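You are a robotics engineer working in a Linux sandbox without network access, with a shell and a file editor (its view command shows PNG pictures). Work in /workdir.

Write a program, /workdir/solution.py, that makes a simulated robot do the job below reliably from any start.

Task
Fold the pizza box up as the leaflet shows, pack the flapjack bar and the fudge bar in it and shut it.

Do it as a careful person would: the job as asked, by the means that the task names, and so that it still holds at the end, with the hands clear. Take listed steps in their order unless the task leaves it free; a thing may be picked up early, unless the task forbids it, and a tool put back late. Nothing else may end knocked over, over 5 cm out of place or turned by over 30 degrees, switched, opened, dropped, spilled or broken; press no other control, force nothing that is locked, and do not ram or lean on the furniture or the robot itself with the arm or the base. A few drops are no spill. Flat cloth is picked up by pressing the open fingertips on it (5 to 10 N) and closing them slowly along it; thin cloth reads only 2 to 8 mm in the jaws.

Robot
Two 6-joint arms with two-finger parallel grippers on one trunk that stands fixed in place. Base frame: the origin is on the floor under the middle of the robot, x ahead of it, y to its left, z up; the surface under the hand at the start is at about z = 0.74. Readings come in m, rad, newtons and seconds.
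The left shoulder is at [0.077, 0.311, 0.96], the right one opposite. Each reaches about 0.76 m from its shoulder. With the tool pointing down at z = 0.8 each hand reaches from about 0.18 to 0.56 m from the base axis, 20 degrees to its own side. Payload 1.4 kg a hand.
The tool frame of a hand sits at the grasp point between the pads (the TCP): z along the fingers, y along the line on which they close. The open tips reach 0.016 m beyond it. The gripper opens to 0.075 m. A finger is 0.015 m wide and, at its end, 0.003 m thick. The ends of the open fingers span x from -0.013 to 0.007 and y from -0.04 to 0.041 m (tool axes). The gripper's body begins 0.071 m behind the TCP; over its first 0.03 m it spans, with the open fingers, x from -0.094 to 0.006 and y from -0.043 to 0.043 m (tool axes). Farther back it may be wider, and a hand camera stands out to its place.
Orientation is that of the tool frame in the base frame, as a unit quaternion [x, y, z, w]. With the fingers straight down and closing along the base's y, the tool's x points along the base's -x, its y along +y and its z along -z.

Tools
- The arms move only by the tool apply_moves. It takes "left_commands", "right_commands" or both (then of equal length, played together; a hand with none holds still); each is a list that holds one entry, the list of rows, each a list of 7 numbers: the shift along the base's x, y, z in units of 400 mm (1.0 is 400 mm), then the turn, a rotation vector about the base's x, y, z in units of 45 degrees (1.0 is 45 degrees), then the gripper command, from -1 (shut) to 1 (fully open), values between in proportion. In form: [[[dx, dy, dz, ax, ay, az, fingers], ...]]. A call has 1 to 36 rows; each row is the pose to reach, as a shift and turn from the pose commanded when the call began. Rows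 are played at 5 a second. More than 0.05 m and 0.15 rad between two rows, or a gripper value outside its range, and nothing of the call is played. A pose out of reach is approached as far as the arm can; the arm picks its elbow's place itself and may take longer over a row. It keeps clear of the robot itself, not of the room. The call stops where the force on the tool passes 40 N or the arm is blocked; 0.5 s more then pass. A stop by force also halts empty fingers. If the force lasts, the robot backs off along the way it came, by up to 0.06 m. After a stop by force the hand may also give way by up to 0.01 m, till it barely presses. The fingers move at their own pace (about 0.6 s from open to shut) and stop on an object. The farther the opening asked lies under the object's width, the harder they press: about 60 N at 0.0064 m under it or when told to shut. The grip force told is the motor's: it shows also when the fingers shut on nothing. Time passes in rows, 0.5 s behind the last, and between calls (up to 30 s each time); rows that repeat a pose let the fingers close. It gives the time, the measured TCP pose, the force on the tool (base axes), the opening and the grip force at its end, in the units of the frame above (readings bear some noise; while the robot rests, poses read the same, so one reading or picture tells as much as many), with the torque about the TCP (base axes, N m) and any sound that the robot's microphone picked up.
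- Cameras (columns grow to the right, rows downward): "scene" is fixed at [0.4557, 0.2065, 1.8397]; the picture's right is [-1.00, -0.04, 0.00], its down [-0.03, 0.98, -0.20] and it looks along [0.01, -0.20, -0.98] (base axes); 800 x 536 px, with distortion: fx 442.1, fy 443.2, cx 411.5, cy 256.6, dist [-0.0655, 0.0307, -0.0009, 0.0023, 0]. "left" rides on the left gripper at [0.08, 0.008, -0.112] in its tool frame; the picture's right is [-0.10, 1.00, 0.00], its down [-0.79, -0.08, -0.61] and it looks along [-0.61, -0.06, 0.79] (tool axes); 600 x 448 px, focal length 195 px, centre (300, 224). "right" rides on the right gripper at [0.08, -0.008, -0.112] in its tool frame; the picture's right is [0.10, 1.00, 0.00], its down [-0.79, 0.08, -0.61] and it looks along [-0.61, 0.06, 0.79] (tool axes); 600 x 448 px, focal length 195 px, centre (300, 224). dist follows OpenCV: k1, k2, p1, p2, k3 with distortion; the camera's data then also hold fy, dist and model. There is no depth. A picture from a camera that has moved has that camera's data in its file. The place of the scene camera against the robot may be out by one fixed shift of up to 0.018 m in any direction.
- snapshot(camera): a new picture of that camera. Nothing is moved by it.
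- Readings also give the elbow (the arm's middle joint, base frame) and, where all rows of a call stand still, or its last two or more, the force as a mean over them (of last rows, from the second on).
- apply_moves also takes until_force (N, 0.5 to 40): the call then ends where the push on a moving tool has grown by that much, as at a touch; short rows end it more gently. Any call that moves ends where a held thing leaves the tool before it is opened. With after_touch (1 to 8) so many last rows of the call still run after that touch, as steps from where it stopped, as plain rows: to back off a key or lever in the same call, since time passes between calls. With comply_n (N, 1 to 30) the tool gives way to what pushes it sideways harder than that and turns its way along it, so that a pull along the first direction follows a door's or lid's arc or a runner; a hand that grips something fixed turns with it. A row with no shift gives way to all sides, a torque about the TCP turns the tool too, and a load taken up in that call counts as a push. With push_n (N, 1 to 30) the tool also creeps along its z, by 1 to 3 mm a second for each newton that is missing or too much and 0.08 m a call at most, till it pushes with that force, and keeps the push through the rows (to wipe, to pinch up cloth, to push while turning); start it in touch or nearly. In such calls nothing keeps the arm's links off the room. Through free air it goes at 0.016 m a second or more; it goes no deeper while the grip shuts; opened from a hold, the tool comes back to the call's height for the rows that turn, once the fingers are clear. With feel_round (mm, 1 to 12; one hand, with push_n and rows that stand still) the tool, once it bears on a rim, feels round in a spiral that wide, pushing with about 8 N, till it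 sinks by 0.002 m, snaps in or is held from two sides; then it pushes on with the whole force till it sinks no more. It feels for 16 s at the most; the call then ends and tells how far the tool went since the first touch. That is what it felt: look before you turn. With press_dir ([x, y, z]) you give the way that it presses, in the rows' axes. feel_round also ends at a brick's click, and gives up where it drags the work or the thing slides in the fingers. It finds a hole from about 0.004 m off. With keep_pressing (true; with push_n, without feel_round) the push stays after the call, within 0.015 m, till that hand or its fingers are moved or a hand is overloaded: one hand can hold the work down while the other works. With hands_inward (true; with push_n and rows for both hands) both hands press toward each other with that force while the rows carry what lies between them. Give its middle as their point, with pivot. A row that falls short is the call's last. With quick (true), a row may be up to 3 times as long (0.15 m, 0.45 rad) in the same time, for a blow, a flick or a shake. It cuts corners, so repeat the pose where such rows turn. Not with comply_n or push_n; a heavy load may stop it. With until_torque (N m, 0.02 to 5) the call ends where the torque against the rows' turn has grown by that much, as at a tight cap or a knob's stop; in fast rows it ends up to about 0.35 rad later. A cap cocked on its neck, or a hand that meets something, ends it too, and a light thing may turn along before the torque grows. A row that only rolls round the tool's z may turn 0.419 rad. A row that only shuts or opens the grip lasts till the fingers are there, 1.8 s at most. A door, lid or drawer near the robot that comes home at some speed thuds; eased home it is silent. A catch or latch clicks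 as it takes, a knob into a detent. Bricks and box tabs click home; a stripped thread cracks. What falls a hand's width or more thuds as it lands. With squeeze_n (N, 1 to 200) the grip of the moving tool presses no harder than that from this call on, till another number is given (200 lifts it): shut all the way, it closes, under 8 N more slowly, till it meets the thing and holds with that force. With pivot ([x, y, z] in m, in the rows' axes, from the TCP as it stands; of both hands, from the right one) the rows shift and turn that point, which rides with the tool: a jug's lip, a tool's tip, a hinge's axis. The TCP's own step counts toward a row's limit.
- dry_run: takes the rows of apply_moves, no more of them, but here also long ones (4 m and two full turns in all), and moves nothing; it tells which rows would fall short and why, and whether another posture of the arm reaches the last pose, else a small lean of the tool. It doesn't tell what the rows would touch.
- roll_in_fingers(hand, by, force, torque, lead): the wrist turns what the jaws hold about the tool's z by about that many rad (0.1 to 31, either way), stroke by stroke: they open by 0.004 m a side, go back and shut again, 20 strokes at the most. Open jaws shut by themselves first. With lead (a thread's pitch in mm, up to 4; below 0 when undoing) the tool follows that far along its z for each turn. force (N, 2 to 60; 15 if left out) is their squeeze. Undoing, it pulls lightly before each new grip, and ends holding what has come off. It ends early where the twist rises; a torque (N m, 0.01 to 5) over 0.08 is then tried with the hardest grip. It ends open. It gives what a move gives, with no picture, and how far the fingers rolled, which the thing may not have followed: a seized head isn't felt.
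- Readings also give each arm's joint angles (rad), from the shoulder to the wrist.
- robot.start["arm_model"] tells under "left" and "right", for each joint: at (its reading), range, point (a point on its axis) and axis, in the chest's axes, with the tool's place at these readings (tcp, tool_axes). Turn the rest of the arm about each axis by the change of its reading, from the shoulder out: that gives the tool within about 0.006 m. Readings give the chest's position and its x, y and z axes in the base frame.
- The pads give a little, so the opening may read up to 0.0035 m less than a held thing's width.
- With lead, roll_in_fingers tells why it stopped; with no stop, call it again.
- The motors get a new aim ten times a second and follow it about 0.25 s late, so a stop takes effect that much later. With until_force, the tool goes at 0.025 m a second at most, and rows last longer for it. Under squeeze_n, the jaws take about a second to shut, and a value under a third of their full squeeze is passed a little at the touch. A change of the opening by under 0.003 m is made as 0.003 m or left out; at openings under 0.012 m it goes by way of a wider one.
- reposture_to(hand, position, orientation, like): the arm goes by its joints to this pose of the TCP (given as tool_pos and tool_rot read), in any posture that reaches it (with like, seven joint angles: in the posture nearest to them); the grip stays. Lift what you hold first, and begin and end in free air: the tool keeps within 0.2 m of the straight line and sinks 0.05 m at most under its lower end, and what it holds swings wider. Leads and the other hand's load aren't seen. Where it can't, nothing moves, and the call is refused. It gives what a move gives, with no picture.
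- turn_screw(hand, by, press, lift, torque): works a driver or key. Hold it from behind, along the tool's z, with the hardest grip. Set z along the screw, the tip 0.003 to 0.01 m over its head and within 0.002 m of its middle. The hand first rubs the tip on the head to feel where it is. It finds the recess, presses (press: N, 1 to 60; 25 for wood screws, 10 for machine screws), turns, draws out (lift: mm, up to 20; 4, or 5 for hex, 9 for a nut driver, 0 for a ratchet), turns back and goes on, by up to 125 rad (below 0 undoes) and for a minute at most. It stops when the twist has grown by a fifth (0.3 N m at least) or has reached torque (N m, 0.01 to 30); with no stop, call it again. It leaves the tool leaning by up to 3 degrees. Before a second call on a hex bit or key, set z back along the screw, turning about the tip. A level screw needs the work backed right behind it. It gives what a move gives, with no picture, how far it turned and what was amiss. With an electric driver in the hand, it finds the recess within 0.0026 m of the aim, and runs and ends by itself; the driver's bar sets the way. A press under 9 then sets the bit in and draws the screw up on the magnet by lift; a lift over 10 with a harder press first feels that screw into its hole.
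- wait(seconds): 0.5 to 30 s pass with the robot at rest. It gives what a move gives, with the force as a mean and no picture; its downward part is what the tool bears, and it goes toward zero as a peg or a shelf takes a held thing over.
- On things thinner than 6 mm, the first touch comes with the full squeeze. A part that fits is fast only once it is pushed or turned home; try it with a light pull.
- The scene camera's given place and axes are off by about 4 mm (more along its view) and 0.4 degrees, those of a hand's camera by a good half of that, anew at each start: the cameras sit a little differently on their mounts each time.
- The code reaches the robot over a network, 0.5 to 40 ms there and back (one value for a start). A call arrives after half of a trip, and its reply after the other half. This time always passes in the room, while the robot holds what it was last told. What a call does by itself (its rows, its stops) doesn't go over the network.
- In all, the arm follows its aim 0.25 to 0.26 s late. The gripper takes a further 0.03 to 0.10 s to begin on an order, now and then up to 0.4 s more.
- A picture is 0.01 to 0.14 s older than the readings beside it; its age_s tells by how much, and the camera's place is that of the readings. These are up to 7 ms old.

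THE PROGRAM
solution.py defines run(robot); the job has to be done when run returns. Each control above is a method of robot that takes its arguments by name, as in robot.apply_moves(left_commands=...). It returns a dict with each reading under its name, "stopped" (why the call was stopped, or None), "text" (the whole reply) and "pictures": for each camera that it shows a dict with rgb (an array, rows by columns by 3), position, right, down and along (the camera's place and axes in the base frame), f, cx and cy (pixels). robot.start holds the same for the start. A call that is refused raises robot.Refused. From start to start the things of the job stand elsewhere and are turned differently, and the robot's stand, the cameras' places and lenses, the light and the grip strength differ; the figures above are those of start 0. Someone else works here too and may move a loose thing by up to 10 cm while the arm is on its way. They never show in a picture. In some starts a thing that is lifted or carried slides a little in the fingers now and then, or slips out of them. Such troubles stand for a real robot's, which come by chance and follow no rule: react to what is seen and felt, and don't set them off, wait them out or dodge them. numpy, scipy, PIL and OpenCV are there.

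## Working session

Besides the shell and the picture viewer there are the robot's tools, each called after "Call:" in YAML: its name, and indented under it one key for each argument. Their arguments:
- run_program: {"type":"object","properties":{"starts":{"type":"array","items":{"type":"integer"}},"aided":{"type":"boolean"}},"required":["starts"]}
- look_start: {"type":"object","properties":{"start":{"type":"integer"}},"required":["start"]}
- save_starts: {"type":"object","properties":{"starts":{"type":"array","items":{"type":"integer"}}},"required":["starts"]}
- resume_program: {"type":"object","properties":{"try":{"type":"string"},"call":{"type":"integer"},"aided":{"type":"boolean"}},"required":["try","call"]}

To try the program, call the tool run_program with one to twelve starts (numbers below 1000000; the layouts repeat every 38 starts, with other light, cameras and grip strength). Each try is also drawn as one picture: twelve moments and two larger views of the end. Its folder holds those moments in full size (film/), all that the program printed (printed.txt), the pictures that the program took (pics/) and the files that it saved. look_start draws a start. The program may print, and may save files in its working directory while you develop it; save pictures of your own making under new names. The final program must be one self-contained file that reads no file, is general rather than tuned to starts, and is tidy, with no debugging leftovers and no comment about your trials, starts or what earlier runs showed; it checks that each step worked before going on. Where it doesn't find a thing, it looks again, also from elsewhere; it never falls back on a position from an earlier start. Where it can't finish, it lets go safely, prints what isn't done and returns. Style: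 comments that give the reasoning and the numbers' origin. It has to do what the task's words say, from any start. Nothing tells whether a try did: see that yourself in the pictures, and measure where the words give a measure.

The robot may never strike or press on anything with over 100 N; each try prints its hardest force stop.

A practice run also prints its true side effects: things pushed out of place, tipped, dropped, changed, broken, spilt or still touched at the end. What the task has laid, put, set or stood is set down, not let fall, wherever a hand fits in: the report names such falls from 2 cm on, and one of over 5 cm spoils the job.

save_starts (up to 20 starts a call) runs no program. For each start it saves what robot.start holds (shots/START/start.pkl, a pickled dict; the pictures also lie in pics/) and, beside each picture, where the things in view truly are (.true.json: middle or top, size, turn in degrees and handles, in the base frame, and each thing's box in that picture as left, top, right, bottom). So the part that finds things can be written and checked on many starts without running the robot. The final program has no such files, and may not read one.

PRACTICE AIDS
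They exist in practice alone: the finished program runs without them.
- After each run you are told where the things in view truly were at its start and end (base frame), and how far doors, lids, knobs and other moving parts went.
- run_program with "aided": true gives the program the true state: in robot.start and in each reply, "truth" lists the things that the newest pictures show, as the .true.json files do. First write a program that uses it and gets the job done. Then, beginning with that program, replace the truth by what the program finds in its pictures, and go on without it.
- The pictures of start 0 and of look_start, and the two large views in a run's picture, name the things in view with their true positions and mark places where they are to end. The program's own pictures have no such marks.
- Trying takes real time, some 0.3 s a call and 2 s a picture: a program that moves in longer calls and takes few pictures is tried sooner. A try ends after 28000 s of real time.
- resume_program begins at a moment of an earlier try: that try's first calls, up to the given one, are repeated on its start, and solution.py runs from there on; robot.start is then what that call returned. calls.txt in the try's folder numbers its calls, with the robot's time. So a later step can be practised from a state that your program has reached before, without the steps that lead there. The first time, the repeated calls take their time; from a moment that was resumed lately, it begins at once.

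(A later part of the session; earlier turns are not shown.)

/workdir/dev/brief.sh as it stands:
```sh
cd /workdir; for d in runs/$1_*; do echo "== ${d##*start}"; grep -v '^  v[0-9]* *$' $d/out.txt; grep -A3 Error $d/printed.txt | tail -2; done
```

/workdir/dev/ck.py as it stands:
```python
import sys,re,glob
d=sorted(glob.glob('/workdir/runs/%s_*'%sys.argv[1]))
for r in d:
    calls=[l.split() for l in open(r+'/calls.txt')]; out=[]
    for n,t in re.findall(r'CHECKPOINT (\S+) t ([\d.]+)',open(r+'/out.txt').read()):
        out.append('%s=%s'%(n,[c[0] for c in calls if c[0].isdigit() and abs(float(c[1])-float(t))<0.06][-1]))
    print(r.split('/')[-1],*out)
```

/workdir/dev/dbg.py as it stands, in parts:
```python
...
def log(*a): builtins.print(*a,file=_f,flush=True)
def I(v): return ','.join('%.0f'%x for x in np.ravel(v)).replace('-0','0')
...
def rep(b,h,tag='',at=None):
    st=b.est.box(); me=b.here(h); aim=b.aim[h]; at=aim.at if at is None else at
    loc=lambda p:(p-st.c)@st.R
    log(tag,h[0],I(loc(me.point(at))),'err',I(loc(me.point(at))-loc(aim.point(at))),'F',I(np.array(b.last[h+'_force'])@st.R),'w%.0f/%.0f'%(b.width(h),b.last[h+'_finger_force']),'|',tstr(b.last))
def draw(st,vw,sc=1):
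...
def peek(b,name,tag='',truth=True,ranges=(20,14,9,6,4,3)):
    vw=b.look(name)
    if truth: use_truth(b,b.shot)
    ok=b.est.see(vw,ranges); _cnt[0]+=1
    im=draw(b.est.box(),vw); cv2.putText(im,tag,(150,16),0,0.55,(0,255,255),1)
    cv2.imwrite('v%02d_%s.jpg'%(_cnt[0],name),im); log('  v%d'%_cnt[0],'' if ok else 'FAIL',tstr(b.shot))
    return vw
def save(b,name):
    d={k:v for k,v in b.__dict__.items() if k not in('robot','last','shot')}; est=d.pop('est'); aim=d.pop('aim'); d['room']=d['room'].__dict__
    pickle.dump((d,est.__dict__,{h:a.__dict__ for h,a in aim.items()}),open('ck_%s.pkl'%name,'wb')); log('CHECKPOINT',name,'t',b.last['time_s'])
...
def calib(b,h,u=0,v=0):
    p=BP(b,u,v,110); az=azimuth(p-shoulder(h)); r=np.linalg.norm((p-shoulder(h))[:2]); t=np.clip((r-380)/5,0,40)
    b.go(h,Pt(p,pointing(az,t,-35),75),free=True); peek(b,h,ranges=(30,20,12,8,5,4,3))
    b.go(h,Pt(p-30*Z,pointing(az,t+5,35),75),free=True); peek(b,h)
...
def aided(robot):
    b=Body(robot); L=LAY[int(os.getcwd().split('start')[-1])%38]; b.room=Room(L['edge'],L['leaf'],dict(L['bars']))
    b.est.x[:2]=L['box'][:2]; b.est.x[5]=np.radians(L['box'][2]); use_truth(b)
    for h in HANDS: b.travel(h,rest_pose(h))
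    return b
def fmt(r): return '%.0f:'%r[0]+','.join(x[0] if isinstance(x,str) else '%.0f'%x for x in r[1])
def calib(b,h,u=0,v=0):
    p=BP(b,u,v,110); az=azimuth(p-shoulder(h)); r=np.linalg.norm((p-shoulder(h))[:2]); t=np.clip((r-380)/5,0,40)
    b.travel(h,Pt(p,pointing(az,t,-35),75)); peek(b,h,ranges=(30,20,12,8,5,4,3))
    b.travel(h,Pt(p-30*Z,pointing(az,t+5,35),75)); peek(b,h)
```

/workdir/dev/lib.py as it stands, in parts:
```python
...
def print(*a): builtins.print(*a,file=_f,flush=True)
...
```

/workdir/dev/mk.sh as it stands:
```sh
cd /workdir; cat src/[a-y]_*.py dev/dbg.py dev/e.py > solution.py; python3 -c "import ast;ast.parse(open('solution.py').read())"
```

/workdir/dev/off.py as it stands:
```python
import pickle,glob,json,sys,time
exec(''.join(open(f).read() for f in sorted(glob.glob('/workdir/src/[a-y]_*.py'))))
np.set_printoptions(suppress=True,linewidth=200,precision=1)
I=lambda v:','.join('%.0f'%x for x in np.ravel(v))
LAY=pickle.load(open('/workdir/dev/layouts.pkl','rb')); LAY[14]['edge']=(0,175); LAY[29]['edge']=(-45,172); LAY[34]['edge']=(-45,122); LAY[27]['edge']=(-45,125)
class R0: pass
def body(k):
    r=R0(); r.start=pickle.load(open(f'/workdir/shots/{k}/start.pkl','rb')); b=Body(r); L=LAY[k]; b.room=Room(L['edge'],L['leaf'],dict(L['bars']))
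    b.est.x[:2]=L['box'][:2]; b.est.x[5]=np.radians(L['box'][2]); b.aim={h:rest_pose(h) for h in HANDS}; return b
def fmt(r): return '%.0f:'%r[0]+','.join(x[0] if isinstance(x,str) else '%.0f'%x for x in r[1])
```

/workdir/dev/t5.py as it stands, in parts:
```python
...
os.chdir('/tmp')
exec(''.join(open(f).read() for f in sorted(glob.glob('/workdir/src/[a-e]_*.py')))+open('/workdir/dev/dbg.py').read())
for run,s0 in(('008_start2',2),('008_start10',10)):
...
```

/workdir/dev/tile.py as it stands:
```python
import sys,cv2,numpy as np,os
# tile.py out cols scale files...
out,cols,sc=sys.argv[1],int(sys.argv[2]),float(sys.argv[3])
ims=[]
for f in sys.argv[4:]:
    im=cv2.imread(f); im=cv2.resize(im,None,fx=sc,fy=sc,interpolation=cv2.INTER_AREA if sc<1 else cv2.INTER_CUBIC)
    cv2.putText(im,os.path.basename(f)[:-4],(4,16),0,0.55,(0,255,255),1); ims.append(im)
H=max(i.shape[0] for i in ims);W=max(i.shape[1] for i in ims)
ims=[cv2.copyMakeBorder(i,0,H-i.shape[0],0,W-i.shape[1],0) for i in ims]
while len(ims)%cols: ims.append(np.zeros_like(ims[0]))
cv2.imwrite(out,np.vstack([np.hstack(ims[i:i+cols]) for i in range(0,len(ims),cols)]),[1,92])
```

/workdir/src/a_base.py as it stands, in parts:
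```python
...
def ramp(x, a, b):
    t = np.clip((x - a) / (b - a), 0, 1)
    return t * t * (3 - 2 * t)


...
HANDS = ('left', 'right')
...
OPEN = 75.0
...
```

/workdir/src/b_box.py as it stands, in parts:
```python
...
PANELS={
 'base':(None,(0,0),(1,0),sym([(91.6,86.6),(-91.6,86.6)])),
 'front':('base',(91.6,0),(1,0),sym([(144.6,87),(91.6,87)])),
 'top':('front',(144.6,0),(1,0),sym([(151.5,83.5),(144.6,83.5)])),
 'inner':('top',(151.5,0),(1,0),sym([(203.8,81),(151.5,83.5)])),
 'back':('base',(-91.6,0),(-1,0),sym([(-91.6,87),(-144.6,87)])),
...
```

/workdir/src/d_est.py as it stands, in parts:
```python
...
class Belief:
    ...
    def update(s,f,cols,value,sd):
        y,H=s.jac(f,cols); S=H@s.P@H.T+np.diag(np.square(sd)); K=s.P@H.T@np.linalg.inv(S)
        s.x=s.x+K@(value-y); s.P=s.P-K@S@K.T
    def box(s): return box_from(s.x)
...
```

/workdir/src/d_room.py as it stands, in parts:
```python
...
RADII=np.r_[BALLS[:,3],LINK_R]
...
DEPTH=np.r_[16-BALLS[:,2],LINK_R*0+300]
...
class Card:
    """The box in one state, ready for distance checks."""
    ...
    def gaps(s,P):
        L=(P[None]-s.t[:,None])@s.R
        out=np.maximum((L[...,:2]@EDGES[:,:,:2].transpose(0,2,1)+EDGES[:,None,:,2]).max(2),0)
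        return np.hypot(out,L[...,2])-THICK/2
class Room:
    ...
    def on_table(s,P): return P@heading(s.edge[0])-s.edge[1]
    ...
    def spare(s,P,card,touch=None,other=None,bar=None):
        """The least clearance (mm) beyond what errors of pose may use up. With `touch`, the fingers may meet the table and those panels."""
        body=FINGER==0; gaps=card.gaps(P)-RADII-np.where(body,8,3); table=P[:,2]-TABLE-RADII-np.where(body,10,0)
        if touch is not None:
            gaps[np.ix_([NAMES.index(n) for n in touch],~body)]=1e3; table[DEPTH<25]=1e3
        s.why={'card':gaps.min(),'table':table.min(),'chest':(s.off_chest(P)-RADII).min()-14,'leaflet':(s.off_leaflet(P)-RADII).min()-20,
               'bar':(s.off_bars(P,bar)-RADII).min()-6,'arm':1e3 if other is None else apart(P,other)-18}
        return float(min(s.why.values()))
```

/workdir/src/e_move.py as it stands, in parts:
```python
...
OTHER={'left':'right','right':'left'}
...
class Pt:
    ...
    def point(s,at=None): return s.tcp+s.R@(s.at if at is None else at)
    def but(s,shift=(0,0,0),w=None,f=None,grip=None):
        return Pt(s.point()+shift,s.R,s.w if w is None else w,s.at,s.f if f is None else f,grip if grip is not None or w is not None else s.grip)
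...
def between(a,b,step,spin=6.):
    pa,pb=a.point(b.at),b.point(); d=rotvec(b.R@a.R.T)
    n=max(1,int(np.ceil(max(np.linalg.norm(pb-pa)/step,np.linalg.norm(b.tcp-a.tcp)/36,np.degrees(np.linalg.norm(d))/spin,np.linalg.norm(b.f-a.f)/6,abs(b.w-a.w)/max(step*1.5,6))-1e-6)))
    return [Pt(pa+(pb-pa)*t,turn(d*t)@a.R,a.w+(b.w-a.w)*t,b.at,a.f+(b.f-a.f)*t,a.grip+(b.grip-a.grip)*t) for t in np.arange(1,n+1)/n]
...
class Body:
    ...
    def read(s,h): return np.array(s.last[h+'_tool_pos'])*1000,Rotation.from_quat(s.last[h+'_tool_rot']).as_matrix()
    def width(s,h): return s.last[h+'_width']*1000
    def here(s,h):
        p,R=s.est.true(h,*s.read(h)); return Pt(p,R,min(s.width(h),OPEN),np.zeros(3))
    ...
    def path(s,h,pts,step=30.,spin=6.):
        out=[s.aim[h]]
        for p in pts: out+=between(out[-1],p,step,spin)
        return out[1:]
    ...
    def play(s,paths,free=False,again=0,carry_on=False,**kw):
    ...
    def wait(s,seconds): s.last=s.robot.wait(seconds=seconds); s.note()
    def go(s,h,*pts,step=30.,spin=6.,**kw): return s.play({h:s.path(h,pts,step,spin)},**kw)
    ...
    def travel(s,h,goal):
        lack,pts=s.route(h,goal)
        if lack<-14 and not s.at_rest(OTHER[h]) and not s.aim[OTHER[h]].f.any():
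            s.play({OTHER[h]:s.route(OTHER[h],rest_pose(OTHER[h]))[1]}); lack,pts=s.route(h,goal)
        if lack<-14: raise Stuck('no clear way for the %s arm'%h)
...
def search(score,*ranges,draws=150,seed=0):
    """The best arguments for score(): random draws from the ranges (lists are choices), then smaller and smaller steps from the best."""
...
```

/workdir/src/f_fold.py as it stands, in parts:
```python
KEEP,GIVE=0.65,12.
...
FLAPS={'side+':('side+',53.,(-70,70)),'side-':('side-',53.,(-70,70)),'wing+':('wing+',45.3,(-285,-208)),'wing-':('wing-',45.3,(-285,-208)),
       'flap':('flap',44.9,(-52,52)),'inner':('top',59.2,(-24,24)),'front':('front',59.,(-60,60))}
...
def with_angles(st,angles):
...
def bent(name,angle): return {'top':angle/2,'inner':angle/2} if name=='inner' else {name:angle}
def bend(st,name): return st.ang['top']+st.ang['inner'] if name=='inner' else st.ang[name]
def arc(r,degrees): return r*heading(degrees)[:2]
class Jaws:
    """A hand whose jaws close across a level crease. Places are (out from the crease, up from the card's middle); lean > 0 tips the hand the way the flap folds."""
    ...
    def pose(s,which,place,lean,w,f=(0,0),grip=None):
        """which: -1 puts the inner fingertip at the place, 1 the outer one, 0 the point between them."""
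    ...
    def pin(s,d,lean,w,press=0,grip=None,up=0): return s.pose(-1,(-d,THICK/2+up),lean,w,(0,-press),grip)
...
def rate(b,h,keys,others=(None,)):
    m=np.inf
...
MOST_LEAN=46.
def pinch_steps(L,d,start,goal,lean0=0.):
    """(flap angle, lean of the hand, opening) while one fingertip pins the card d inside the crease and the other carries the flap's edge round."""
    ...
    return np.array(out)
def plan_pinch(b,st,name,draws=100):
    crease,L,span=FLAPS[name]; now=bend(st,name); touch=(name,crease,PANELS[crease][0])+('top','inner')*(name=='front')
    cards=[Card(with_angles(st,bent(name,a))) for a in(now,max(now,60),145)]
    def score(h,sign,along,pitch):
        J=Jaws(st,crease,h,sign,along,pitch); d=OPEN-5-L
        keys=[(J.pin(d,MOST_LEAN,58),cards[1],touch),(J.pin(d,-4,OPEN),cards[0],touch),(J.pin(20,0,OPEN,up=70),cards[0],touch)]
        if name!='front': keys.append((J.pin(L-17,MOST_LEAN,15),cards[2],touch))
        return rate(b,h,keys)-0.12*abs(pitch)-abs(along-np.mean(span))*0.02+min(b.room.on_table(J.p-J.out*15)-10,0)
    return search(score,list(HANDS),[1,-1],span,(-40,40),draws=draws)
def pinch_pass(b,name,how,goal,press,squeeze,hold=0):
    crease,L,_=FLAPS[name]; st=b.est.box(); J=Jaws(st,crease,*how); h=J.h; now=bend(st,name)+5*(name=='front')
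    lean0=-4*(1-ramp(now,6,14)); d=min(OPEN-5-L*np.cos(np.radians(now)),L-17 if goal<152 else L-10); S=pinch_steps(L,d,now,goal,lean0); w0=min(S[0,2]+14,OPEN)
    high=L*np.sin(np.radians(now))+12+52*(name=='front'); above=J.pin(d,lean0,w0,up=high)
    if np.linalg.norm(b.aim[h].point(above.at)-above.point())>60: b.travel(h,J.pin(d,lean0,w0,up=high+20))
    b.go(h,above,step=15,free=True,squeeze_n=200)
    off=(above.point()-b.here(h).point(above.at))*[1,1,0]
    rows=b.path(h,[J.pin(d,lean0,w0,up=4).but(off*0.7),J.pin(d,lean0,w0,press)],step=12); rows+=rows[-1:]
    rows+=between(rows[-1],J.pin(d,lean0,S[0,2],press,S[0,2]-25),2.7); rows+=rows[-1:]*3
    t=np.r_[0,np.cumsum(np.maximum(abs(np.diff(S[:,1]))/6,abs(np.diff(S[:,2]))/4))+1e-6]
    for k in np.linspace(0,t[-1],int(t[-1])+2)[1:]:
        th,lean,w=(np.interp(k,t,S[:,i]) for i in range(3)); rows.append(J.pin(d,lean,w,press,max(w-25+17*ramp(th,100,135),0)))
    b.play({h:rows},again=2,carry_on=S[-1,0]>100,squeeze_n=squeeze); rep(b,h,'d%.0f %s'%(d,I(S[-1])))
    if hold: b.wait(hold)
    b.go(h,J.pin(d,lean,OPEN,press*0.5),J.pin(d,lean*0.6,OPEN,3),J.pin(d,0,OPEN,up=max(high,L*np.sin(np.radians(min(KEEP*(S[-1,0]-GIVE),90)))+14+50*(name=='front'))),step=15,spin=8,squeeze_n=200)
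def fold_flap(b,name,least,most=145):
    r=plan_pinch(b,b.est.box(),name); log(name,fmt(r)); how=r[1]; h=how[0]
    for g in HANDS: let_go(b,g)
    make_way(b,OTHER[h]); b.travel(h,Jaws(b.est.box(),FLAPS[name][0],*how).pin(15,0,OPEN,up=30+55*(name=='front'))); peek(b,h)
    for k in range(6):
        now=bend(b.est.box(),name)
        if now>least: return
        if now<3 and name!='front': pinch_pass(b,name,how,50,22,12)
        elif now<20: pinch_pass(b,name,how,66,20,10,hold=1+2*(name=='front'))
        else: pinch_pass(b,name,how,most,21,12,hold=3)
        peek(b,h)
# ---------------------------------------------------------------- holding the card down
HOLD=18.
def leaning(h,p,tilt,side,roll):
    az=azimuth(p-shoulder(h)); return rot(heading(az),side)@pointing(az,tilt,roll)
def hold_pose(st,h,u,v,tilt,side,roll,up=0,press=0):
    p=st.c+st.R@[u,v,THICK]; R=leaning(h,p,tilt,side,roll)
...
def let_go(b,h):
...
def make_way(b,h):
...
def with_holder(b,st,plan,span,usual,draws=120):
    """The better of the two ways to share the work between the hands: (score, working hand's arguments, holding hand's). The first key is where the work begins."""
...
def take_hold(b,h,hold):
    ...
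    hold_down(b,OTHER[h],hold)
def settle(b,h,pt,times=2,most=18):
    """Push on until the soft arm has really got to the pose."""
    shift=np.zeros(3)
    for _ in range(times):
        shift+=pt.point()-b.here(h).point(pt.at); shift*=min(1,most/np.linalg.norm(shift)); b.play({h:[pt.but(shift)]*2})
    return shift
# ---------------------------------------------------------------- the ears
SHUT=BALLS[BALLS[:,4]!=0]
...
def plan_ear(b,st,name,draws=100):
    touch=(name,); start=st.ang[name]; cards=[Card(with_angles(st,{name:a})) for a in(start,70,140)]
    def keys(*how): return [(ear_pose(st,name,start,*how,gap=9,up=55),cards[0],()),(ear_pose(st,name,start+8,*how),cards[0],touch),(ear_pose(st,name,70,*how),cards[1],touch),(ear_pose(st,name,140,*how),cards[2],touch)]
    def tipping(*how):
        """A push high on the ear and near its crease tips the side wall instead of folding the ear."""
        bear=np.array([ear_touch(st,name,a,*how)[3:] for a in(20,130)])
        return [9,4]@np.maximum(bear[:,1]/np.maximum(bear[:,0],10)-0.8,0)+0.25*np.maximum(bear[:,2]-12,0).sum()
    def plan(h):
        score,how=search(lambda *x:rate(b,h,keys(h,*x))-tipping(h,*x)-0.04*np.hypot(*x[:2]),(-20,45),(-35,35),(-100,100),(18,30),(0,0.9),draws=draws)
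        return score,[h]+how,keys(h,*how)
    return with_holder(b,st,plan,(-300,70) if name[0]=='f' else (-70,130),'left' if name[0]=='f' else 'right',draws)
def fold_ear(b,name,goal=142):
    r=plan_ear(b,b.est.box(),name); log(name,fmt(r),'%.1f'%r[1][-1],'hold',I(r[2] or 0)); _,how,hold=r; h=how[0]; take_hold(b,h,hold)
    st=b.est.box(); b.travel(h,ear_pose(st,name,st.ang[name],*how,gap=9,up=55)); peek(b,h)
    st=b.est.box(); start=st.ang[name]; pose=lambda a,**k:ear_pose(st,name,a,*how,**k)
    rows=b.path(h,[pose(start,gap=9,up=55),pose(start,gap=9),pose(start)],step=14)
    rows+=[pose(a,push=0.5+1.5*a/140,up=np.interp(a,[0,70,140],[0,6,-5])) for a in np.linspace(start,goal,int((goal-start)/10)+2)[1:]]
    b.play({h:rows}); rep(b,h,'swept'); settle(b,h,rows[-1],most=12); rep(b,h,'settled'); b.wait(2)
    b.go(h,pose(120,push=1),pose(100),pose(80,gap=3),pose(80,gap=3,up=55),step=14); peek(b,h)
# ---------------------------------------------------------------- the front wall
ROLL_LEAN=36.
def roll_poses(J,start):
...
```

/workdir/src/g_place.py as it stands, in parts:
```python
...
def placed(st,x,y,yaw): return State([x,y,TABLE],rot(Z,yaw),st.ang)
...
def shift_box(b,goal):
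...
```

```bash
cd /workdir; python3 - <<'E'
s=open('src/f_fold.py').read()
a=s.index("def plan_pinch"); z=s.index("# ---------------------------------------------------------------- holding the card down")
s=s[:a]+'''def plan_pinch(b,st,name,draws=100):
    crease,L,span=FLAPS[name]; now=bend(st,name); touch=(name,crease,PANELS[crease][0])+('fear+','fear-')*(name=='inner')
    cards=[Card(with_angles(st,bent(name,a))) for a in(now,max(now,45),145)]
    def score(h,sign,along,pitch):
        J=Jaws(st,crease,h,sign,along,pitch); d=OPEN-7-L
        keys=[(J.pin(d,MOST_LEAN if name!='inner' else 30,62),cards[1],touch),(J.pin(d,-2,OPEN),cards[0],touch),(J.pin(20,0,OPEN,up=70),cards[0],touch)]
        if name!='inner': keys.append((J.pin(L-17,MOST_LEAN,15),cards[2],touch))
        return rate(b,h,keys)-0.12*abs(pitch)-abs(along-np.mean(span))*0.02+min(b.room.on_table(J.p-J.out*15)-10,0)
    return search(score,list(HANDS),[1,-1],span,(-40,40),draws=draws)
# (lean, spare opening) for the catch of a flat flap's edge: with -2 degrees one tip is on the card and the other on the table
CATCHES=((-2.,7),(-3.3,10),(-0.8,9),(-2.,13),(-4.5,8),(0.5,11))
def pinch_pass(b,name,how,goal,press,squeeze,hold=0,catch=CATCHES[0]):
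    crease,L,_=FLAPS[name]; st=b.est.box(); J=Jaws(st,crease,*how); h=J.h; now=bend(st,name)
    lean0=catch[0]+2*ramp(now,2,8); d=min(OPEN-catch[1]-L*np.cos(np.radians(now)),L-17); S=pinch_steps(L,d,now,goal,lean0); w0=min(S[0,2]+14,OPEN)
    high=L*np.sin(np.radians(now))+12; above=J.pin(d,lean0,w0,up=high)
    if np.linalg.norm(b.aim[h].point(above.at)-above.point())>60: b.travel(h,J.pin(d,lean0,w0,up=high+20))
    b.go(h,above,step=15,free=True,squeeze_n=200)
    off=(above.point()-b.here(h).point(above.at))*[1,1,0]
    rows=b.path(h,[J.pin(d,lean0,w0,up=-3).but(off*0.7)],step=12); rows+=rows[-1:]+between(rows[-1],J.pin(d,lean0,w0,press,up=-3),12); rows+=rows[-1:]
    rows+=between(rows[-1],J.pin(d,lean0,S[0,2],press,S[0,2]-20,up=-3),2.7); rows+=rows[-1:]*3
    caught=True; lean=lean0
    if now<8:
        b.play({h:rows},again=2,squeeze_n=squeeze); rows=[]; rep(b,h,'catch'); caught=b.width(h)>S[0,2]-11 and b.last[h+'_finger_force']>5
        if caught: d=b.width(h)+1-L; S=pinch_steps(L,d,now,goal,lean0)
    if caught:
        t=np.r_[0,np.cumsum(np.maximum(abs(np.diff(S[:,1]))/6,abs(np.diff(S[:,2]))/4))+1e-6]; pinned=OPEN-catch[1]-L*np.cos(np.radians(now))
        for k in np.linspace(0,t[-1],int(t[-1])+2)[1:]:
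            th,lean,w=(np.interp(k,t,S[:,i]) for i in range(3)); rows.append(J.pin(d,lean,w,press,max(w-20+12*ramp(th,100,135),0),up=-3-lean/12))
        b.play({h:rows},again=2,carry_on=S[-1,0]>100,squeeze_n=squeeze); rep(b,h,'d%.0f %s'%(d,I(S[-1])))
        if hold and (b.last[h+'_finger_force']>3 or S[-1,0]>100): b.wait(hold)
    b.go(h,J.pin(d,lean,OPEN,press*0.5),J.pin(d,lean*0.6,OPEN,3),J.pin(d,0,OPEN,up=max(high,L*np.sin(np.radians(min(KEEP*(S[-1,0]-GIVE),90)))+14)),step=15,spin=8,squeeze_n=200)
def fold_flap(b,name,least,most=145):
    r=plan_pinch(b,b.est.box(),name); log(name,fmt(r)); how=r[1]; h=how[0]; misses=0
    for g in HANDS: let_go(b,g)
    make_way(b,OTHER[h]); b.travel(h,Jaws(b.est.box(),FLAPS[name][0],*how).pin(15,0,OPEN,up=30+40*(name=='inner'))); peek(b,h)
    for k in range(8):
        now=bend(b.est.box(),name)
        if now>least: return
        if now<3: pinch_pass(b,name,how,min(50,most),21,11,1,CATCHES[misses%6]); misses+=1
        elif now<20: pinch_pass(b,name,how,min(70,most),21,10,hold=2)
        else: pinch_pass(b,name,how,most,21,11,hold=3)
        peek(b,h)
'''+s[z:]
a=s.index("def settle"); z=s.index("# ---------------------------------------------------------------- the ears")
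s=s[:a]+'''def follow(b,h,pts,shift=None,step=9,most=25,**kw):
    """Go through the poses, aiming off by `shift`; return the shift that also makes up for the error now left."""
    shift=np.zeros(3) if shift is None else shift
    b.go(h,*(p.but(shift,grip=p.grip) for p in pts),step=step,again=1,carry_on=True,**kw); err=pts[-1].point()-b.here(h).point(pts[-1].at); b.err=err
    shift=shift+0.9*err; return shift*min(1,most/np.linalg.norm(shift))
def settle(b,h,pt,shift,times=2,**kw):
    for _ in range(times):
        if np.linalg.norm(b.err)>2.5: shift=follow(b,h,[pt,pt],shift,**kw)
    return shift
'''+s[z:]
s=s.replace("""    b.play({h:rows}); rep(b,h,'swept'); settle(b,h,rows[-1],most=12); rep(b,h,'settled'); b.wait(2)""",
"""    shift=follow(b,h,rows,step=15,most=12); rep(b,h,'swept'); settle(b,h,rows[-1],shift,most=12); rep(b,h,'settled'); b.wait(2)""")
s=s.replace("(-300,70) if name[0]=='f' else (-70,130)","(-140,70) if name[0]=='f' else (-70,125)")
a=s.index("ROLL_LEAN=36.")
s=s[:a]+'''def curled(total):
    """How a push on the inner wall shares itself out over the three creases of the front."""
    front=np.interp(total,[0,50,80,110,140,170,190],[0,30,55,72,83,88,90]); top=min(0.57*(total-front),90)
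    return {'front':front,'top':top,'inner':total-front-top}
def curl_pose(J,total,scoop,w=0,gap=0,lean=None):
    a=curled(total); under=max(total,104+scoop); over=np.interp(total,[170,270],[17,22])
    tip=arc(53,a['front'])+arc(6.9,a['front']+a['top'])+arc(52.3,total)-arc(over,under)+arc(np.interp(total,[120,180],[4,1.3]),under-90)
    if tip[1]<0.5: tip+=arc((0.5-tip[1])/np.sin(np.radians(under)),under)
    force=arc(np.interp(total,[10,65,125,185],[0.3,1.7,2.9,4.9]),under+70)
    return J.pose(-1,tip+[gap,0],np.interp(total,[95,180],[scoop,4]) if lean is None else lean,w,force)
def close_pose(J,total,squeeze=0):
    """The outer finger keeps the front wall upright while the inner one turns the inner wall down against it."""
    lean=np.interp(total,[185,270],[-27,0]); tip=arc(53,90)+arc(6.9,45+total/2)+arc(np.interp(total,[185,270],[35,28]),total)+arc(1.3,total-90)
    w=(1.3-tip[0])/np.cos(np.radians(lean)); z=tip[1]+w*np.sin(np.radians(lean))
    return J.pose(1,(1.3,z),lean,w,(-np.interp(total,[185,270],[5,8]),-np.interp(total,[185,230,270],[5,4,1])),w-squeeze)
def plan_roll(b,st,draws=100):
    touch=('front','top','inner','fear+','fear-'); cards=[Card(with_angles(st,a)) for a in({},curled(110),curled(185),curled(270))]; now=bend(st,'inner')
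    def keys(h,sign,along,pitch,scoop):
        J=Jaws(st,'front',h,sign,along,pitch); first=curl_pose(J,now,scoop,gap=22)
        return [(first.but(Z*50),cards[0],()),(first,cards[0],touch),(curl_pose(J,110,scoop),cards[1],touch),(curl_pose(J,185,scoop,OPEN),cards[2],touch),(curl_pose(J,185,scoop,OPEN,lean=-27),cards[2],touch),(J.pose(1,(1.3,12),0,10),cards[3],touch)]
    def plan(h):
        score,how=search(lambda *x:rate(b,h,keys(h,*x))-0.1*abs(x[2])-0.04*abs(x[1])-0.2*(x[3]+45),[1,-1],(-30,30),(-40,40),(-45,-25),draws=draws)
        return score,[h]+how,keys(h,*how)
    return with_holder(b,st,plan,(-35,10),'left',draws)
def roll_over(b):
    r=plan_roll(b,b.est.box()); log('roll',fmt(r),I(r[2] or 0)); _,(*how,scoop),hold=r; h=how[0]; take_hold(b,h,hold)
    st=b.est.box(); J=Jaws(st,'front',*how); b.travel(h,curl_pose(J,bend(st,'inner'),scoop,gap=22).but(Z*50,f=(0,0,0))); peek(b,h)
    st=b.est.box(); J=Jaws(st,'front',*how); now=bend(st,'inner'); first=curl_pose(J,now,scoop,gap=22).but(f=(0,0,0))
    shift=follow(b,h,[first.but(Z*8)],step=14)
    shift=follow(b,h,[first]+[curl_pose(J,a,scoop) for a in np.linspace(now,70,6)],shift*0.7); rep(b,h,'70')
    shift=follow(b,h,[curl_pose(J,a,scoop) for a in np.linspace(80,130,6)],shift); rep(b,h,'130'); peek(b,h)
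    shift=follow(b,h,[curl_pose(J,a,scoop) for a in np.linspace(140,185,5)],shift); rep(b,h,'185'); shift=settle(b,h,curl_pose(J,185,scoop),shift); rep(b,h,'185'); peek(b,h); save(b,'curl'); b.shift=shift; b.how=how,scoop; save(b,'curl')
    roll_down(b)
def roll_down(b):
    how,scoop=b.how; h=how[0]; shift=b.shift; J=Jaws(b.est.box(),'front',*how)
    shift=follow(b,h,[curl_pose(J,185,scoop,OPEN),curl_pose(J,185,scoop,OPEN,lean=-27)],shift,step=6); rep(b,h,'open'); peek(b,h)
    shift=follow(b,h,[close_pose(J,185)],shift,step=3,squeeze_n=20); rep(b,h,'wall'); shift=settle(b,h,close_pose(J,185),shift); rep(b,h,'wall'); peek(b,h)
    shift=follow(b,h,[close_pose(J,a,2) for a in np.linspace(195,230,4)],shift,step=3); rep(b,h,'230'); peek(b,h)
    shift=follow(b,h,[close_pose(J,a,4) for a in np.linspace(240,270,4)],shift,step=3); rep(b,h,'270'); shift=settle(b,h,close_pose(J,270,8),shift); rep(b,h,'270'); peek(b,h)
    b.go(h,close_pose(J,270,9).but(shift,grip=0),squeeze_n=45); b.wait(1.5); rep(b,h,'hard'); log(b.last['text'][-300:]); peek(b,h)
    b.go(h,J.pose(0,(-3,26),0,30),J.pose(0,(-3,80),0,30),step=14,squeeze_n=200); peek(b,h)
'''
open('src/f_fold.py','w').write(s)
s=open('src/d_room.py').read()
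s=s.replace("gaps=card.gaps(P)-RADII-np.where(body,8,3)","gaps=card.gaps(P)-RADII-np.where(DEPTH>200,18,np.where(body,8,3))")
open('src/d_room.py','w').write(s)
s=open('dev/dbg.py').read()
s=s.replace("I(loc(me.point(at))-loc(aim.point(at)))","I(loc(me.point(at))-loc(aim.point(at)) if getattr(b,'err_t',0)!=b.last['time_s'] else -b.err@st.R)")
open('dev/dbg.py','w').write(s)
E
sed -i "s/b.err=err$/b.err=err; b.err_t=b.last['time_s']/" src/f_fold.py
cat > dev/t10.py <<'E'
exec(open('/workdir/dev/off.py').read())
b=body(int(sys.argv[1])); b.room.bars={}
for p in sys.argv[2:]:
    st=placed(b.est.box(),*eval(p)); t=time.time(); out=[]
    for n in('side-','side+'): out.append(n+' '+fmt(plan_pinch(b,st,n))); st.ang[n]=76
    for n in('fear-','fear+','bear-','bear+'):
        r=plan_ear(b,st,n); out.append(n+' '+fmt(r)[:4]); st.ang[n]=82
    out.append('in '+fmt(plan_pinch(b,st,'inner'))); st.ang.update(top=10,inner=5)
    r=plan_roll(b,st); out.append('roll '+fmt(r)+' '+I(r[2] or 0))
    print(p,' | '.join(out),'%.0fs'%(time.time()-t))
E
python3 dev/t10.py 29 400,-100,70 360,-100,70 400,-50,60 & python3 dev/t10.py 26 400,-130,90 400,-50,100 370,-80,90; wait
```

```text
400,-130,90 side- 13:r,-1,2,-0 | side+ 5:r,1,21,-33 | fear- 13:l | fear+ 13:l | bear- 13:r | bear+ 13:r | in 12:r,1,2,-13 | roll 8:l,1,-0,-6,-45 -17,54,7,2,-55 10s
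400,-50,100 side- 13:r,1,-7,0 | side+ 10:l,-1,39,-21 | fear- 13:l | fear+ 12:l | bear- 13:r | bear+ 13:r | in 12:l,1,1,-13 | roll 8:l,1,-0,0,-45 -23,57,0,-0,-53 10s
370,-80,90 side- 13:r,-1,2,-0 | side+ 10:r,1,12,-23 | fear- 13:l | fear+ 13:l | bear- 13:r | bear+ 13:r | in 12:r,1,2,-13 | roll 8:l,1,-0,0,-45 -27,-14,20,1,-38 10s
400,-100,70 side- 13:r,-1,2,-0 | side+ 12:r,1,-2,-13 | fear- 12:l | fear+ 13:l | bear- 13:r | bear+ 12:r | in 12:l,1,0,-13 | roll 8:l,1,-1,-7,-45 -35,47,2,-4,-72 10s
360,-100,70 side- 13:r,-1,1,-0 | side+ 13:r,1,4,-3 | fear- 12:l | fear+ 13:l | bear- 13:r | bear+ -2:r | in 12:r,1,2,-13 | roll 8:l,1,-0,0,-45 -35,0,8,-1,-56 11s
400,-50,60 side- 13:r,-1,-5,0 | side+ 12:r,1,-2,-6 | fear- 9:l, | fear+ 13:l | bear- 13:r | bear+ 11:r | in 12:l,1,1,-13 | roll 7:l,1,-2,-17,-45 -35,18,10,-6,-72 10s
```

```bash
cd /workdir; cat > dev/e.py <<'E'
def run(robot):
    b=aided(robot); t=time.time()
    for h in HANDS: calib(b,h,u=60*(h=='left')); make_way(b,h)
    fold_flap(b,'side-',72); shift_box(b,(385,-130,90)); fold_flap(b,'side+',72)
    save(b,'sides')
    for n in('fear-','fear+','bear-','bear+'): fold_ear(b,n)
    save(b,'ears')
    fold_flap(b,'inner',11,40)
    save(b,'inner')
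    roll_over(b)
    save(b,'roll')
E
sh dev/mk.sh
```

```text
(no output)
```

Call:
run_program:
  starts: [26,14]
  aided: true

```text
start 26: the program ran to its end; ended at 335 s after 163 calls; force stops 1, the hardest at 40 N; side effects: stall box is still touched; stall box inner is still touched; picture: runs/030_start26/film.png
truly, at the start (base frame, m): pizza box middle [0.404, -0.175, 0.741], turned 175.0 degrees; flapjack bar middle [0.431, 0.183, 0.748], turned 121.0 degrees; pizza box inside top [0.404, -0.176, 0.743], turned 175.0 degrees; fudge bar middle [0.575, 0.191, 0.748], turned 79.0 degrees; pizza box right side middle [0.292, -0.164, 0.741], turned to -0.0 degrees (shut 90.0, open 0.0); pizza box right front ear middle [0.303, -0.047, 0.741], turned to -0.0 degrees (shut 90.0, open 0.0); pizza box right back ear middle [0.281, -0.281, 0.741], turned to 0.0 degrees (shut 90.0, open 0.0); pizza box front wall middle [0.416, -0.057, 0.741], turned to -0.0 degrees (shut 90.0, open 0.0); pizza box wall top middle [0.419, -0.027, 0.741], turned to -0.0 degrees (shut 90.0, open 0.0); pizza box back wall middle [0.393, -0.292, 0.741], turned to -0.0 degrees (shut 90.0, open 0.0); pizza box inner wall middle [0.421, 0.002, 0.741], turned to -0.0 degrees (shut 90.0, open 0.0); pizza box left side middle [0.517, -0.185, 0.741], turned to 0.0 degrees (shut 90.0, open 0.0); pizza box left front ear middle [0.528, -0.068, 0.741], turned to -0.0 degrees (shut 90.0, open 0.0); pizza box right lid wing middle [0.28, -0.399, 0.741], turned to 0.0 degrees (shut 90.0, open 0.0); pizza box left back ear middle [0.506, -0.302, 0.741], turned to 0.0 degrees (shut 90.0, open 0.0); pizza box lid middle [0.382, -0.405, 0.741], turned to 0.0 degrees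 (shut 90.0, open 0.0)
truly, at the end (base frame, m): pizza box middle [0.397, -0.15, 0.741], turned 180.0 degrees; flapjack bar middle [0.431, 0.183, 0.748], turned 121.0 degrees; pizza box inside top [0.397, -0.152, 0.743], turned 180.0 degrees; fudge bar middle [0.575, 0.191, 0.748], turned 79.0 degrees; pizza box inner wall middle [0.397, -0.094, 0.814], turned to 22.7 degrees (shut 90.0, open 0.0); pizza box wall top middle [0.397, -0.07, 0.797], turned to 23.8 degrees (shut 90.0, open 0.0); pizza box front wall middle [0.397, -0.063, 0.768], turned to 100.4 degrees (shut 90.0, open 0.0); pizza box right side middle [0.295, -0.149, 0.764], turned to 55.6 degrees (shut 90.0, open 0.0); pizza box right back ear middle [0.318, -0.244, 0.78], turned to 78.1 degrees (shut 90.0, open 0.0); pizza box right front ear middle [0.317, -0.076, 0.778], turned to 119.5 degrees (shut 90.0, open 0.0); pizza box back wall middle [0.396, -0.268, 0.741], turned to 0.0 degrees (shut 90.0, open 0.0); pizza box left front ear middle [0.477, -0.077, 0.778], turned to 119.9 degrees (shut 90.0, open 0.0); pizza box left back ear middle [0.473, -0.244, 0.779], turned to 79.4 degrees (shut 90.0, open 0.0); pizza box left side middle [0.498, -0.151, 0.764], turned to 56.7 degrees (shut 90.0, open 0.0); pizza box lid middle [0.395, -0.381, 0.742], turned to -0.0 degrees (shut 90.0, open 0.0); pizza box right lid wing middle [0.292, -0.384, 0.742], turned to 0.1 degrees (shut 90.0, open 0.0)
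truly, parts that move: pizza box right side turns from 90 (shut) to 0 (open) degrees: -0 at the start, -0 to 136.1 on the way, 55.6 at the end; pizza box right front ear turns from 90 (shut) to 0 (open) degrees: -0 at the start, -2.5 to 158.8 on the way, 119.5 at the end; pizza box right back ear turns from 90 (shut) to 0 (open) degrees: 0 at the start, -2.5 to 147.4 on the way, 78.1 at the end; pizza box front wall turns from 90 (shut) to 0 (open) degrees: -0 at the start, -0.2 to 122.8 on the way, 100.4 at the end; pizza box wall top turns from 90 (shut) to 0 (open) degrees: -0 at the start, -0 to 41.4 on the way, 23.8 at the end; pizza box back wall turns from 90 (shut) to 0 (open) degrees: -0 at the start, -0 to 0.1 on the way, 0 at the end; pizza box inner wall turns from 90 (shut) to 0 (open) degrees: -0 at the start, -0.4 to 39.1 on the way, 22.7 at the end; pizza box left side turns from 90 (shut) to 0 (open) degrees: 0 at the start, 0 to 138.6 on the way, 56.7 at the end

start 14: the program crashed; ended at 98 s after 54 calls; force stops 0; side effects: stall box left side is still touched; picture: runs/030_start14/film.png
truly, at the start (base frame, m): pizza box middle [0.317, -0.191, 0.741], turned -160.0 degrees; flapjack bar middle [0.477, 0.087, 0.748], turned -7.0 degrees; pizza box inside top [0.317, -0.193, 0.743], turned -160.0 degrees; fudge bar middle [0.516, 0.217, 0.748], turned 120.0 degrees; pizza box back wall middle [0.358, -0.302, 0.741], turned to -0.0 degrees (shut 90.0, open 0.0); pizza box left back ear middle [0.464, -0.262, 0.741], turned to 0.0 degrees (shut 90.0, open 0.0); pizza box left side middle [0.423, -0.152, 0.741], turned to 0.0 degrees (shut 90.0, open 0.0); pizza box right back ear middle [0.252, -0.341, 0.741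], turned to 0.0 degrees (shut 90.0, open 0.0); pizza box right side middle [0.211, -0.23, 0.741], turned to 0.0 degrees (shut 90.0, open 0.0); pizza box lid middle [0.397, -0.408, 0.741], turned to 0.0 degrees (shut 90.0, open 0.0); pizza box front wall middle [0.275, -0.08, 0.741], turned to -0.0 degrees (shut 90.0, open 0.0); pizza box left lid wing middle [0.495, -0.375, 0.741], turned to 0.0 degrees (shut 90.0, open 0.0); pizza box right lid wing middle [0.302, -0.447, 0.741], turned to 0.0 degrees (shut 90.0, open 0.0); pizza box left front ear middle [0.382, -0.041, 0.741], turned to -0.0 degrees (shut 90.0, open 0.0); pizza box wall top middle [0.265, -0.052, 0.741], turned to -0.0 degrees (shut 90.0, open 0.0); pizza box right front ear middle [0.17, -0.12, 0.741], turned to -0.0 degrees (shut 90.0, open 0.0)
truly, at the end (base frame, m): pizza box middle [0.333, -0.193, 0.742], turned -161.0 degrees; flapjack bar middle [0.477, 0.087, 0.748], turned -7.0 degrees; pizza box inside top [0.334, -0.194, 0.743], turned -161.0 degrees; fudge bar middle [0.516, 0.217, 0.748], turned 120.0 degrees; pizza box left side middle [0.44, -0.156, 0.742], turned to -0.0 degrees (shut 90.0, open 0.0); pizza box left front ear middle [0.402, -0.045, 0.742], turned to 1.1 degrees (shut 90.0, open 0.0); pizza box front wall middle [0.295, -0.081, 0.742], turned to 0.1 degrees (shut 90.0, open 0.0); pizza box wall top middle [0.285, -0.053, 0.742], turned to -0.0 degrees (shut 90.0, open 0.0); pizza box inner wall middle [0.275, -0.025, 0.742], turned to -0.0 degrees (shut 90.0, open 0.0); pizza box left back ear middle [0.478, -0.267, 0.742], turned to 0.1 degrees (shut 90.0, open 0.0); pizza box back wall middle [0.372, -0.305, 0.742], turned to -0.0 degrees (shut 90.0, open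 0.0); pizza box right side middle [0.226, -0.23, 0.742], turned to 0.0 degrees (shut 90.0, open 0.0); pizza box right front ear middle [0.188, -0.118, 0.742], turned to 0.0 degrees (shut 90.0, open 0.0); pizza box right back ear middle [0.265, -0.341, 0.742], turned to 0.1 degrees (shut 90.0, open 0.0); pizza box right lid wing middle [0.312, -0.448, 0.742], turned to 0.0 degrees (shut 90.0, open 0.0); leaflet middle [0.672, -0.164, 0.873], turned -84.0 degrees
truly, parts that move: pizza box back wall turns from 90 (shut) to 0 (open) degrees: -0 at the start, -0 to -0 on the way, -0 at the end; pizza box left back ear turns from 90 (shut) to 0 (open) degrees: 0 at the start, 0 to 0.1 on the way, 0.1 at the end; pizza box left side turns from 90 (shut) to 0 (open) degrees: 0 at the start, -0.1 to 0.1 on the way, -0 at the end; pizza box right back ear turns from 90 (shut) to 0 (open) degrees: 0 at the start, 0 to 0.1 on the way, 0.1 at the end; pizza box right side turns from 90 (shut) to 0 (open) degrees: 0 at the start, 0 to 0 on the way, 0 at the end; pizza box lid turns from 90 (shut) to 0 (open) degrees: 0 at the start, 0 to 0 on the way, 0 at the end; pizza box front wall turns from 90 (shut) to 0 (open) degrees: -0 at the start, -0 to 0.1 on the way, 0.1 at the end; pizza box left lid wing turns from 90 (shut) to 0 (open) degrees: 0 at the start, 0 to 0 on the way, 0 at the end
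Traceback (most recent call last):
  File "solution.py", line 1048, in run
    fold_flap(b,'side-',72); shift_box(b,(385,-130,90)); fold_flap(b,'side+',72)
                             ~~~~~~~~~^^^^^^^^^^^^^^^^^
  File "solution.py", line 937, in shift_box
    r=plan_shift(b,st,goal); log('shift',I(here),'->',I(goal),fmt(r),r[1][0],r[2]); _,how,part=r; h=how[1]
  File "solution.py", line 928, in plan_shift
    value,how=search(score,walls,list(HANDS),[1,-1],(-55,55),(-45,45),(-15,20),draws=draws)
              ~~~~~~^^^^^^^^^^^^^^^^^^^^^^^^^^^^^^^^^^^^^^^^^^^^^^^^^^^^^^^^^^^^^^^^^^^^^^^
  File "solution.py", line 698, in search
    found=sorted(((score(*x),x) for x in(draw() for _ in range(draws))),key=lambda f:-f[0])[:3]
          ~~~~~~^^^^^^^^^^^^^^^^^^^^^^^^^^^^^^^^^^^^^^^^^^^^^^^^^^^^^^^^^^^^^^^^^^^^^^^^^^^
  File "solution.py", line 698, in <genexpr>
    found=sorted(((score(*x),x) for x in(draw() for _ in range(draws))),key=lambda f:-f[0])[:3]
                                        ^^^^^^^^^^^^^^^^^^^^^^^^^^^^^^
  File "solution.py", line 698, in <genexpr>
    found=sorted(((score(*x),x) for x in(draw() for _ in range(draws))),key=lambda f:-f[0])[:3]
                                         ~~~~^^
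  File "solution.py", line 696, in draw
    return [(r[dice.integers(len(r))] if near is None else near[i]) if isinstance(r,list) else dice.uniform(*r) if near is None
               ~~~~~~~~~~~~~^^^^^^^^
  File "numpy/random/_generator.pyx", line 677, in numpy.random._generator.Generator.integers
  File "numpy/random/_bounded_integers.pyx", line 1334, in numpy.random._bounded_integers._rand_int64
ValueError: high <= 0
```

```bash
cd /workdir; sh dev/brief.sh 030; python3 dev/ck.py 030
```

```text
== 14
  v1  B317,-191,110
side- 10:l,1,31,-20
catch l 33,-70,0 err 2,1,1 F 0,0,21 w65/11 | 
d13 50,39,62 l 32,-65,-5 err 1,8,-1 F 8,3,24 w44/0 | 
catch l 34,-77,3 err 2,-3,4 F 3,2,21 w64/7 | 
d12 50,38,61 l 33,-68,-5 err 2,6,-1 F 9,3,24 w41/0 | B321,-190,110
  v7 FAIL 
catch l 36,-72,3 err 4,2,3 F -1,-1,23 w66/11 | 
d14 50,40,62 l 35,-63,-6 err 4,9,-2 F 6,6,26 w41/0 | 
catch l 35,-78,4 err 4,0,5 F 5,1,21 w62/11 | 
d10 50,41,59 l 35,-70,-5 err 4,6,-1 F 3,5,27 w40/0 | 
  v9 FAIL B326,-191,110
catch l 34,-78,7 err 2,-6,8 F 0,0,23 w62/8 | 
d10 50,38,59 l 38,-71,-4 err 6,6,0 F 7,4,24 w40/0 | 
  v10 FAIL 
catch l 36,-74,3 err 4,1,4 F 5,1,22 w62/11 | 
d10 50,43,59 l 36,-68,-6 err 4,9,-2 F 5,5,25 w38/0 | 
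  v11 FAIL B331,-193,109
catch l 35,-71,4 err 3,1,4 F 3,1,23 w69/8 | 
d17 50,36,65 l 36,-63,-4 err 4,7,0 F 6,3,23 w45/0 | 
  v12 FAIL 
   !! row 11 (left hand): the arm was blocked (hand on something outsi []
catch l 58,-98,14 err 0,0,0 F 0,1,3 w64/0 | 
  v13 FAIL 
ValueError: high <= 0
== 26
  v1  B404,-175,85
side- 13:r,-1,1,-0
catch r 2,-69,-3 err 1,2,-3 F 2,-3,17 w66/15 | 
d14 50,38,62 r 2,-64,-9 err 1,9,-5 F -1,4,21 w44/0 | side-=6
catch r 3,-70,-3 err 2,1,-3 F 2,-5,17 w63/9 | 
d11 61,46,59 r 2,-68,-12 err 1,7,-7 F 0,10,25 w38/0 | side-=7
  v7  B409,-174,85
catch r 2,-68,-3 err 1,3,-3 F 1,-4,18 w68/12 | 
d16 66,46,61 r 1,-71,-9 err 0,0,-5 F -2,2,18 w47/0 | side-=24 B404,-173,85
d20 145,46,14 r 5,-83,7 err 4,-16,11 F -3,2,21 w46/8 | side-=77 B399,-172,86
  v9  side-=43 B393,-171,86
d29 145,46,20 r 3,-59,-6 err 2,-2,-2 F -1,-2,14 w11/6 | side-=139 fear-=-4 bear-=-4
  v10  side-=78 fear-=-0 bear-=-0
shift 390,-170,87 -> 385,-130,90 4:s,r,-1,2,-25,1 side- 1
grasp r 2,-94,38 err 0,0,1 F 0,2,1 w3/9 | 
there r 46,-86,38 err -1,1,2 F -1,-1,3 w3/9 | B386,-134,90
side+ 8:r,1,8,-31
catch r 3,74,-4 err -5,2,-4 F -2,7,24 w68/15 | 
d16 50,37,64 r 3,65,-6 err -5,-6,-3 F 2,-4,15 w45/0 | side+=8
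   !! row 11 (right hand): the force on the tool passed its limit at 4 []
catch r 5,73,-5 err -3,2,-5 F -4,8,29 w65/12 | 
d13 64,46,59 r 5,74,-6 err -3,0,-1 F 3,-4,16 w45/0 | side+=21
d18 83,46,56 r -1,80,-5 err -9,12,-1 F 0,0,16 w46/0 | side+=30
d22 145,46,15 r 0,86,11 err -8,22,15 F 4,1,16 w45/10 | side+=77 side-=75 B396,-139,90
  v17  side+=42
d28 145,46,19 r -1,68,-4 err -9,9,0 F 2,0,13 w11/2 | side+=136 fear+=-2 bear+=-2
  v18  side+=76 side-=78
CHECKPOINT sides t 159.5
fear- 13:l,23,-4,70,24,0 0.2 hold -140,37,0,0,0
hold r -144,41,-1 err -4,4,-4 F 1,-2,16 w0/40 | 
swept l 58,-67,30 err 1,-5,3 F 3,4,0 w0/36 | side-=69 fear-=141
settled l 58,-63,25 err 1,-1,-2 F -2,-3,0 w0/36 | fear-=138
  v20  fear-=78
fear+ 12:l,3,-5,93,24,0 0.2 hold -140,37,0,0,0
swept l 51,68,30 err -7,6,2 F 5,4,1 w0/36 | side+=69 fear+=150
settled l 59,61,29 err 1,-2,2 F 3,3,0 w0/37 | fear+=141
  v22  fear+=80
bear- 13:r,7,25,-88,28,0 0.2 hold 67,-13,14,0,-33
hold l 69,-9,-2 err 2,4,-4 F 1,0,19 w0/37 | 
swept r -55,-69,35 err 2,0,1 F -3,2,2 w0/37 | bear-=143
settled r -55,-69,35 err 2,0,1 F -3,2,2 w0/37 | 
  v24  bear-=80
bear+ 13:r,6,29,-100,29,0 0.2 hold 67,-13,14,0,-33
swept r -57,74,30 err 0,5,-4 F 0,1,2 w0/36 | side+=67 bear+=147
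settled r -57,67,33 err 1,-2,-1 F -1,2,1 w0/37 | bear+=140
  v26  bear+=79
CHECKPOINT ears t 241.5
inner 11:r,1,6,-14
catch r 138,5,-2 err 3,-2,-2 F -1,1,16 w60/7 | 
d2 40,37,60 r 137,4,-8 err -6,-2,-5 F -2,2,20 w40/0 | 
  v28  fear-=75
catch r 141,12,-2 err 2,5,-1 F 3,-3,18 w64/12 | 
d6 40,33,63 r 140,8,-5 err 1,2,-2 F -2,0,16 w50/0 | top=4
  v29  B396,-144,90
catch r 138,4,-1 err 2,-2,-1 F 1,-1,17 w61/11 | 
d3 40,33,61 r 141,3,-4 err -1,-4,0 F -2,2,20 w53/7 | top=24 inner=15
  v30  top=6 inner=1 fear-=73 B396,-148,90
catch r 136,6,-1 err 1,-1,-1 F 3,-2,17 w63/10 | 
d5 40,30,62 r 140,4,-4 err 0,-2,-1 F -2,1,22 w53/3 | top=25 inner=16
  v31  top=7 inner=5
CHECKPOINT inner t 290.6
roll 7:l,1,8,-10,-45 -20,39,12,5,-46
hold r -24,42,-1 err -4,3,-3 F 0,1,22 w0/40 | 
70 l 149,10,77 err 2,2,-1 F 3,2,-1 w0/41 | front=37 top=22 inner=16
130 l 73,10,94 err -7,2,5 F 7,7,1 w0/41 | front=87 top=20 inner=14 fear+=92 fear-=91
   !!  ['left OOR: row 10 (row 10: the arm would meet the other arm; short by 0.015 m and 0.052 rad)']
185 l 61,22,47 err 9,14,-10 F -2,-1,10 w0/41 | front=98 top=38 inner=26 side+=72 side-=72 fear+=124 fear-=124
   !!  ['left OOR: row 1 (row 1: the arm would meet the other arm; short by 0.027 m and 0.087 rad)']
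185 l 47,8,62 err -5,0,6 F 1,1,16 w0/40 | inner=33 side+=73 side-=73 fear+=127 fear-=126
CHECKPOINT curl t 313.6
CHECKPOINT curl t 313.6
open l 39,3,67 err -13,-6,10 F 3,3,10 w75/1 | inner=37 side-=75 fear+=131 fear-=130
wall l 84,9,31 err -10,-1,-5 F 6,0,8 w57/12 | 
wall l 89,8,34 err -5,-1,-2 F -1,-3,3 w46/3 | inner=39 fear+=129
230 l 83,4,49 err -10,-3,22 F 10,4,10 w30/11 | fear+=131
270 l 64,3,49 err -29,-4,23 F 1,-2,9 w12/10 | front=116 top=41 inner=30 side+=53 side-=53 fear+=156 fear-=156
270 l 61,3,49 err -33,-4,23 F 0,-5,8 w2/2 | front=121 top=33 inner=21 side+=49 side-=49 fear+=158 fear-=158
hard l 60,4,48 err -54,-6,37 F 1,-3,7 w0/41 | front=123 top=31 side+=45 side-=45
_width: 0.0
right_finger_force: 41.0
right_joint angles: [0.239, 0.511, 0.0, 2.185, 0.267, 1.435, 0.696]
right_elbow: [0.2051, -0.2649, 1.1902]
chest position: [-0.0002, 0.0002, 0.9598]
chest axes: [[1.0, 0.0, 0.0003], [0.0, 1.0, -0.0002], [-0.0003, 0.0002, 1.0]]
stops so far: 1, the hardest at 40 N
  v40  front=100 top=24 inner=23 side+=56 side-=57 fear+=120 fear-=120
CHECKPOINT roll t 334.6
030_start14
030_start26 sides=73 ears=108 inner=134 curl=146 curl=146 roll=163
```

```bash
cd /workdir; python3 dev/tile.py view/a.jpg 3 0.7 runs/030_start26/v3[3-8]*.jpg; ls runs/030_start26/film
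```

```text
00_0s.png
01_21s.png
02_41s.png
03_69s.png
04_91s.png
05_111s.png
06_139s.png
07_166s.png
08_198s.png
09_252s.png
10_298s.png
11_335s.png
```

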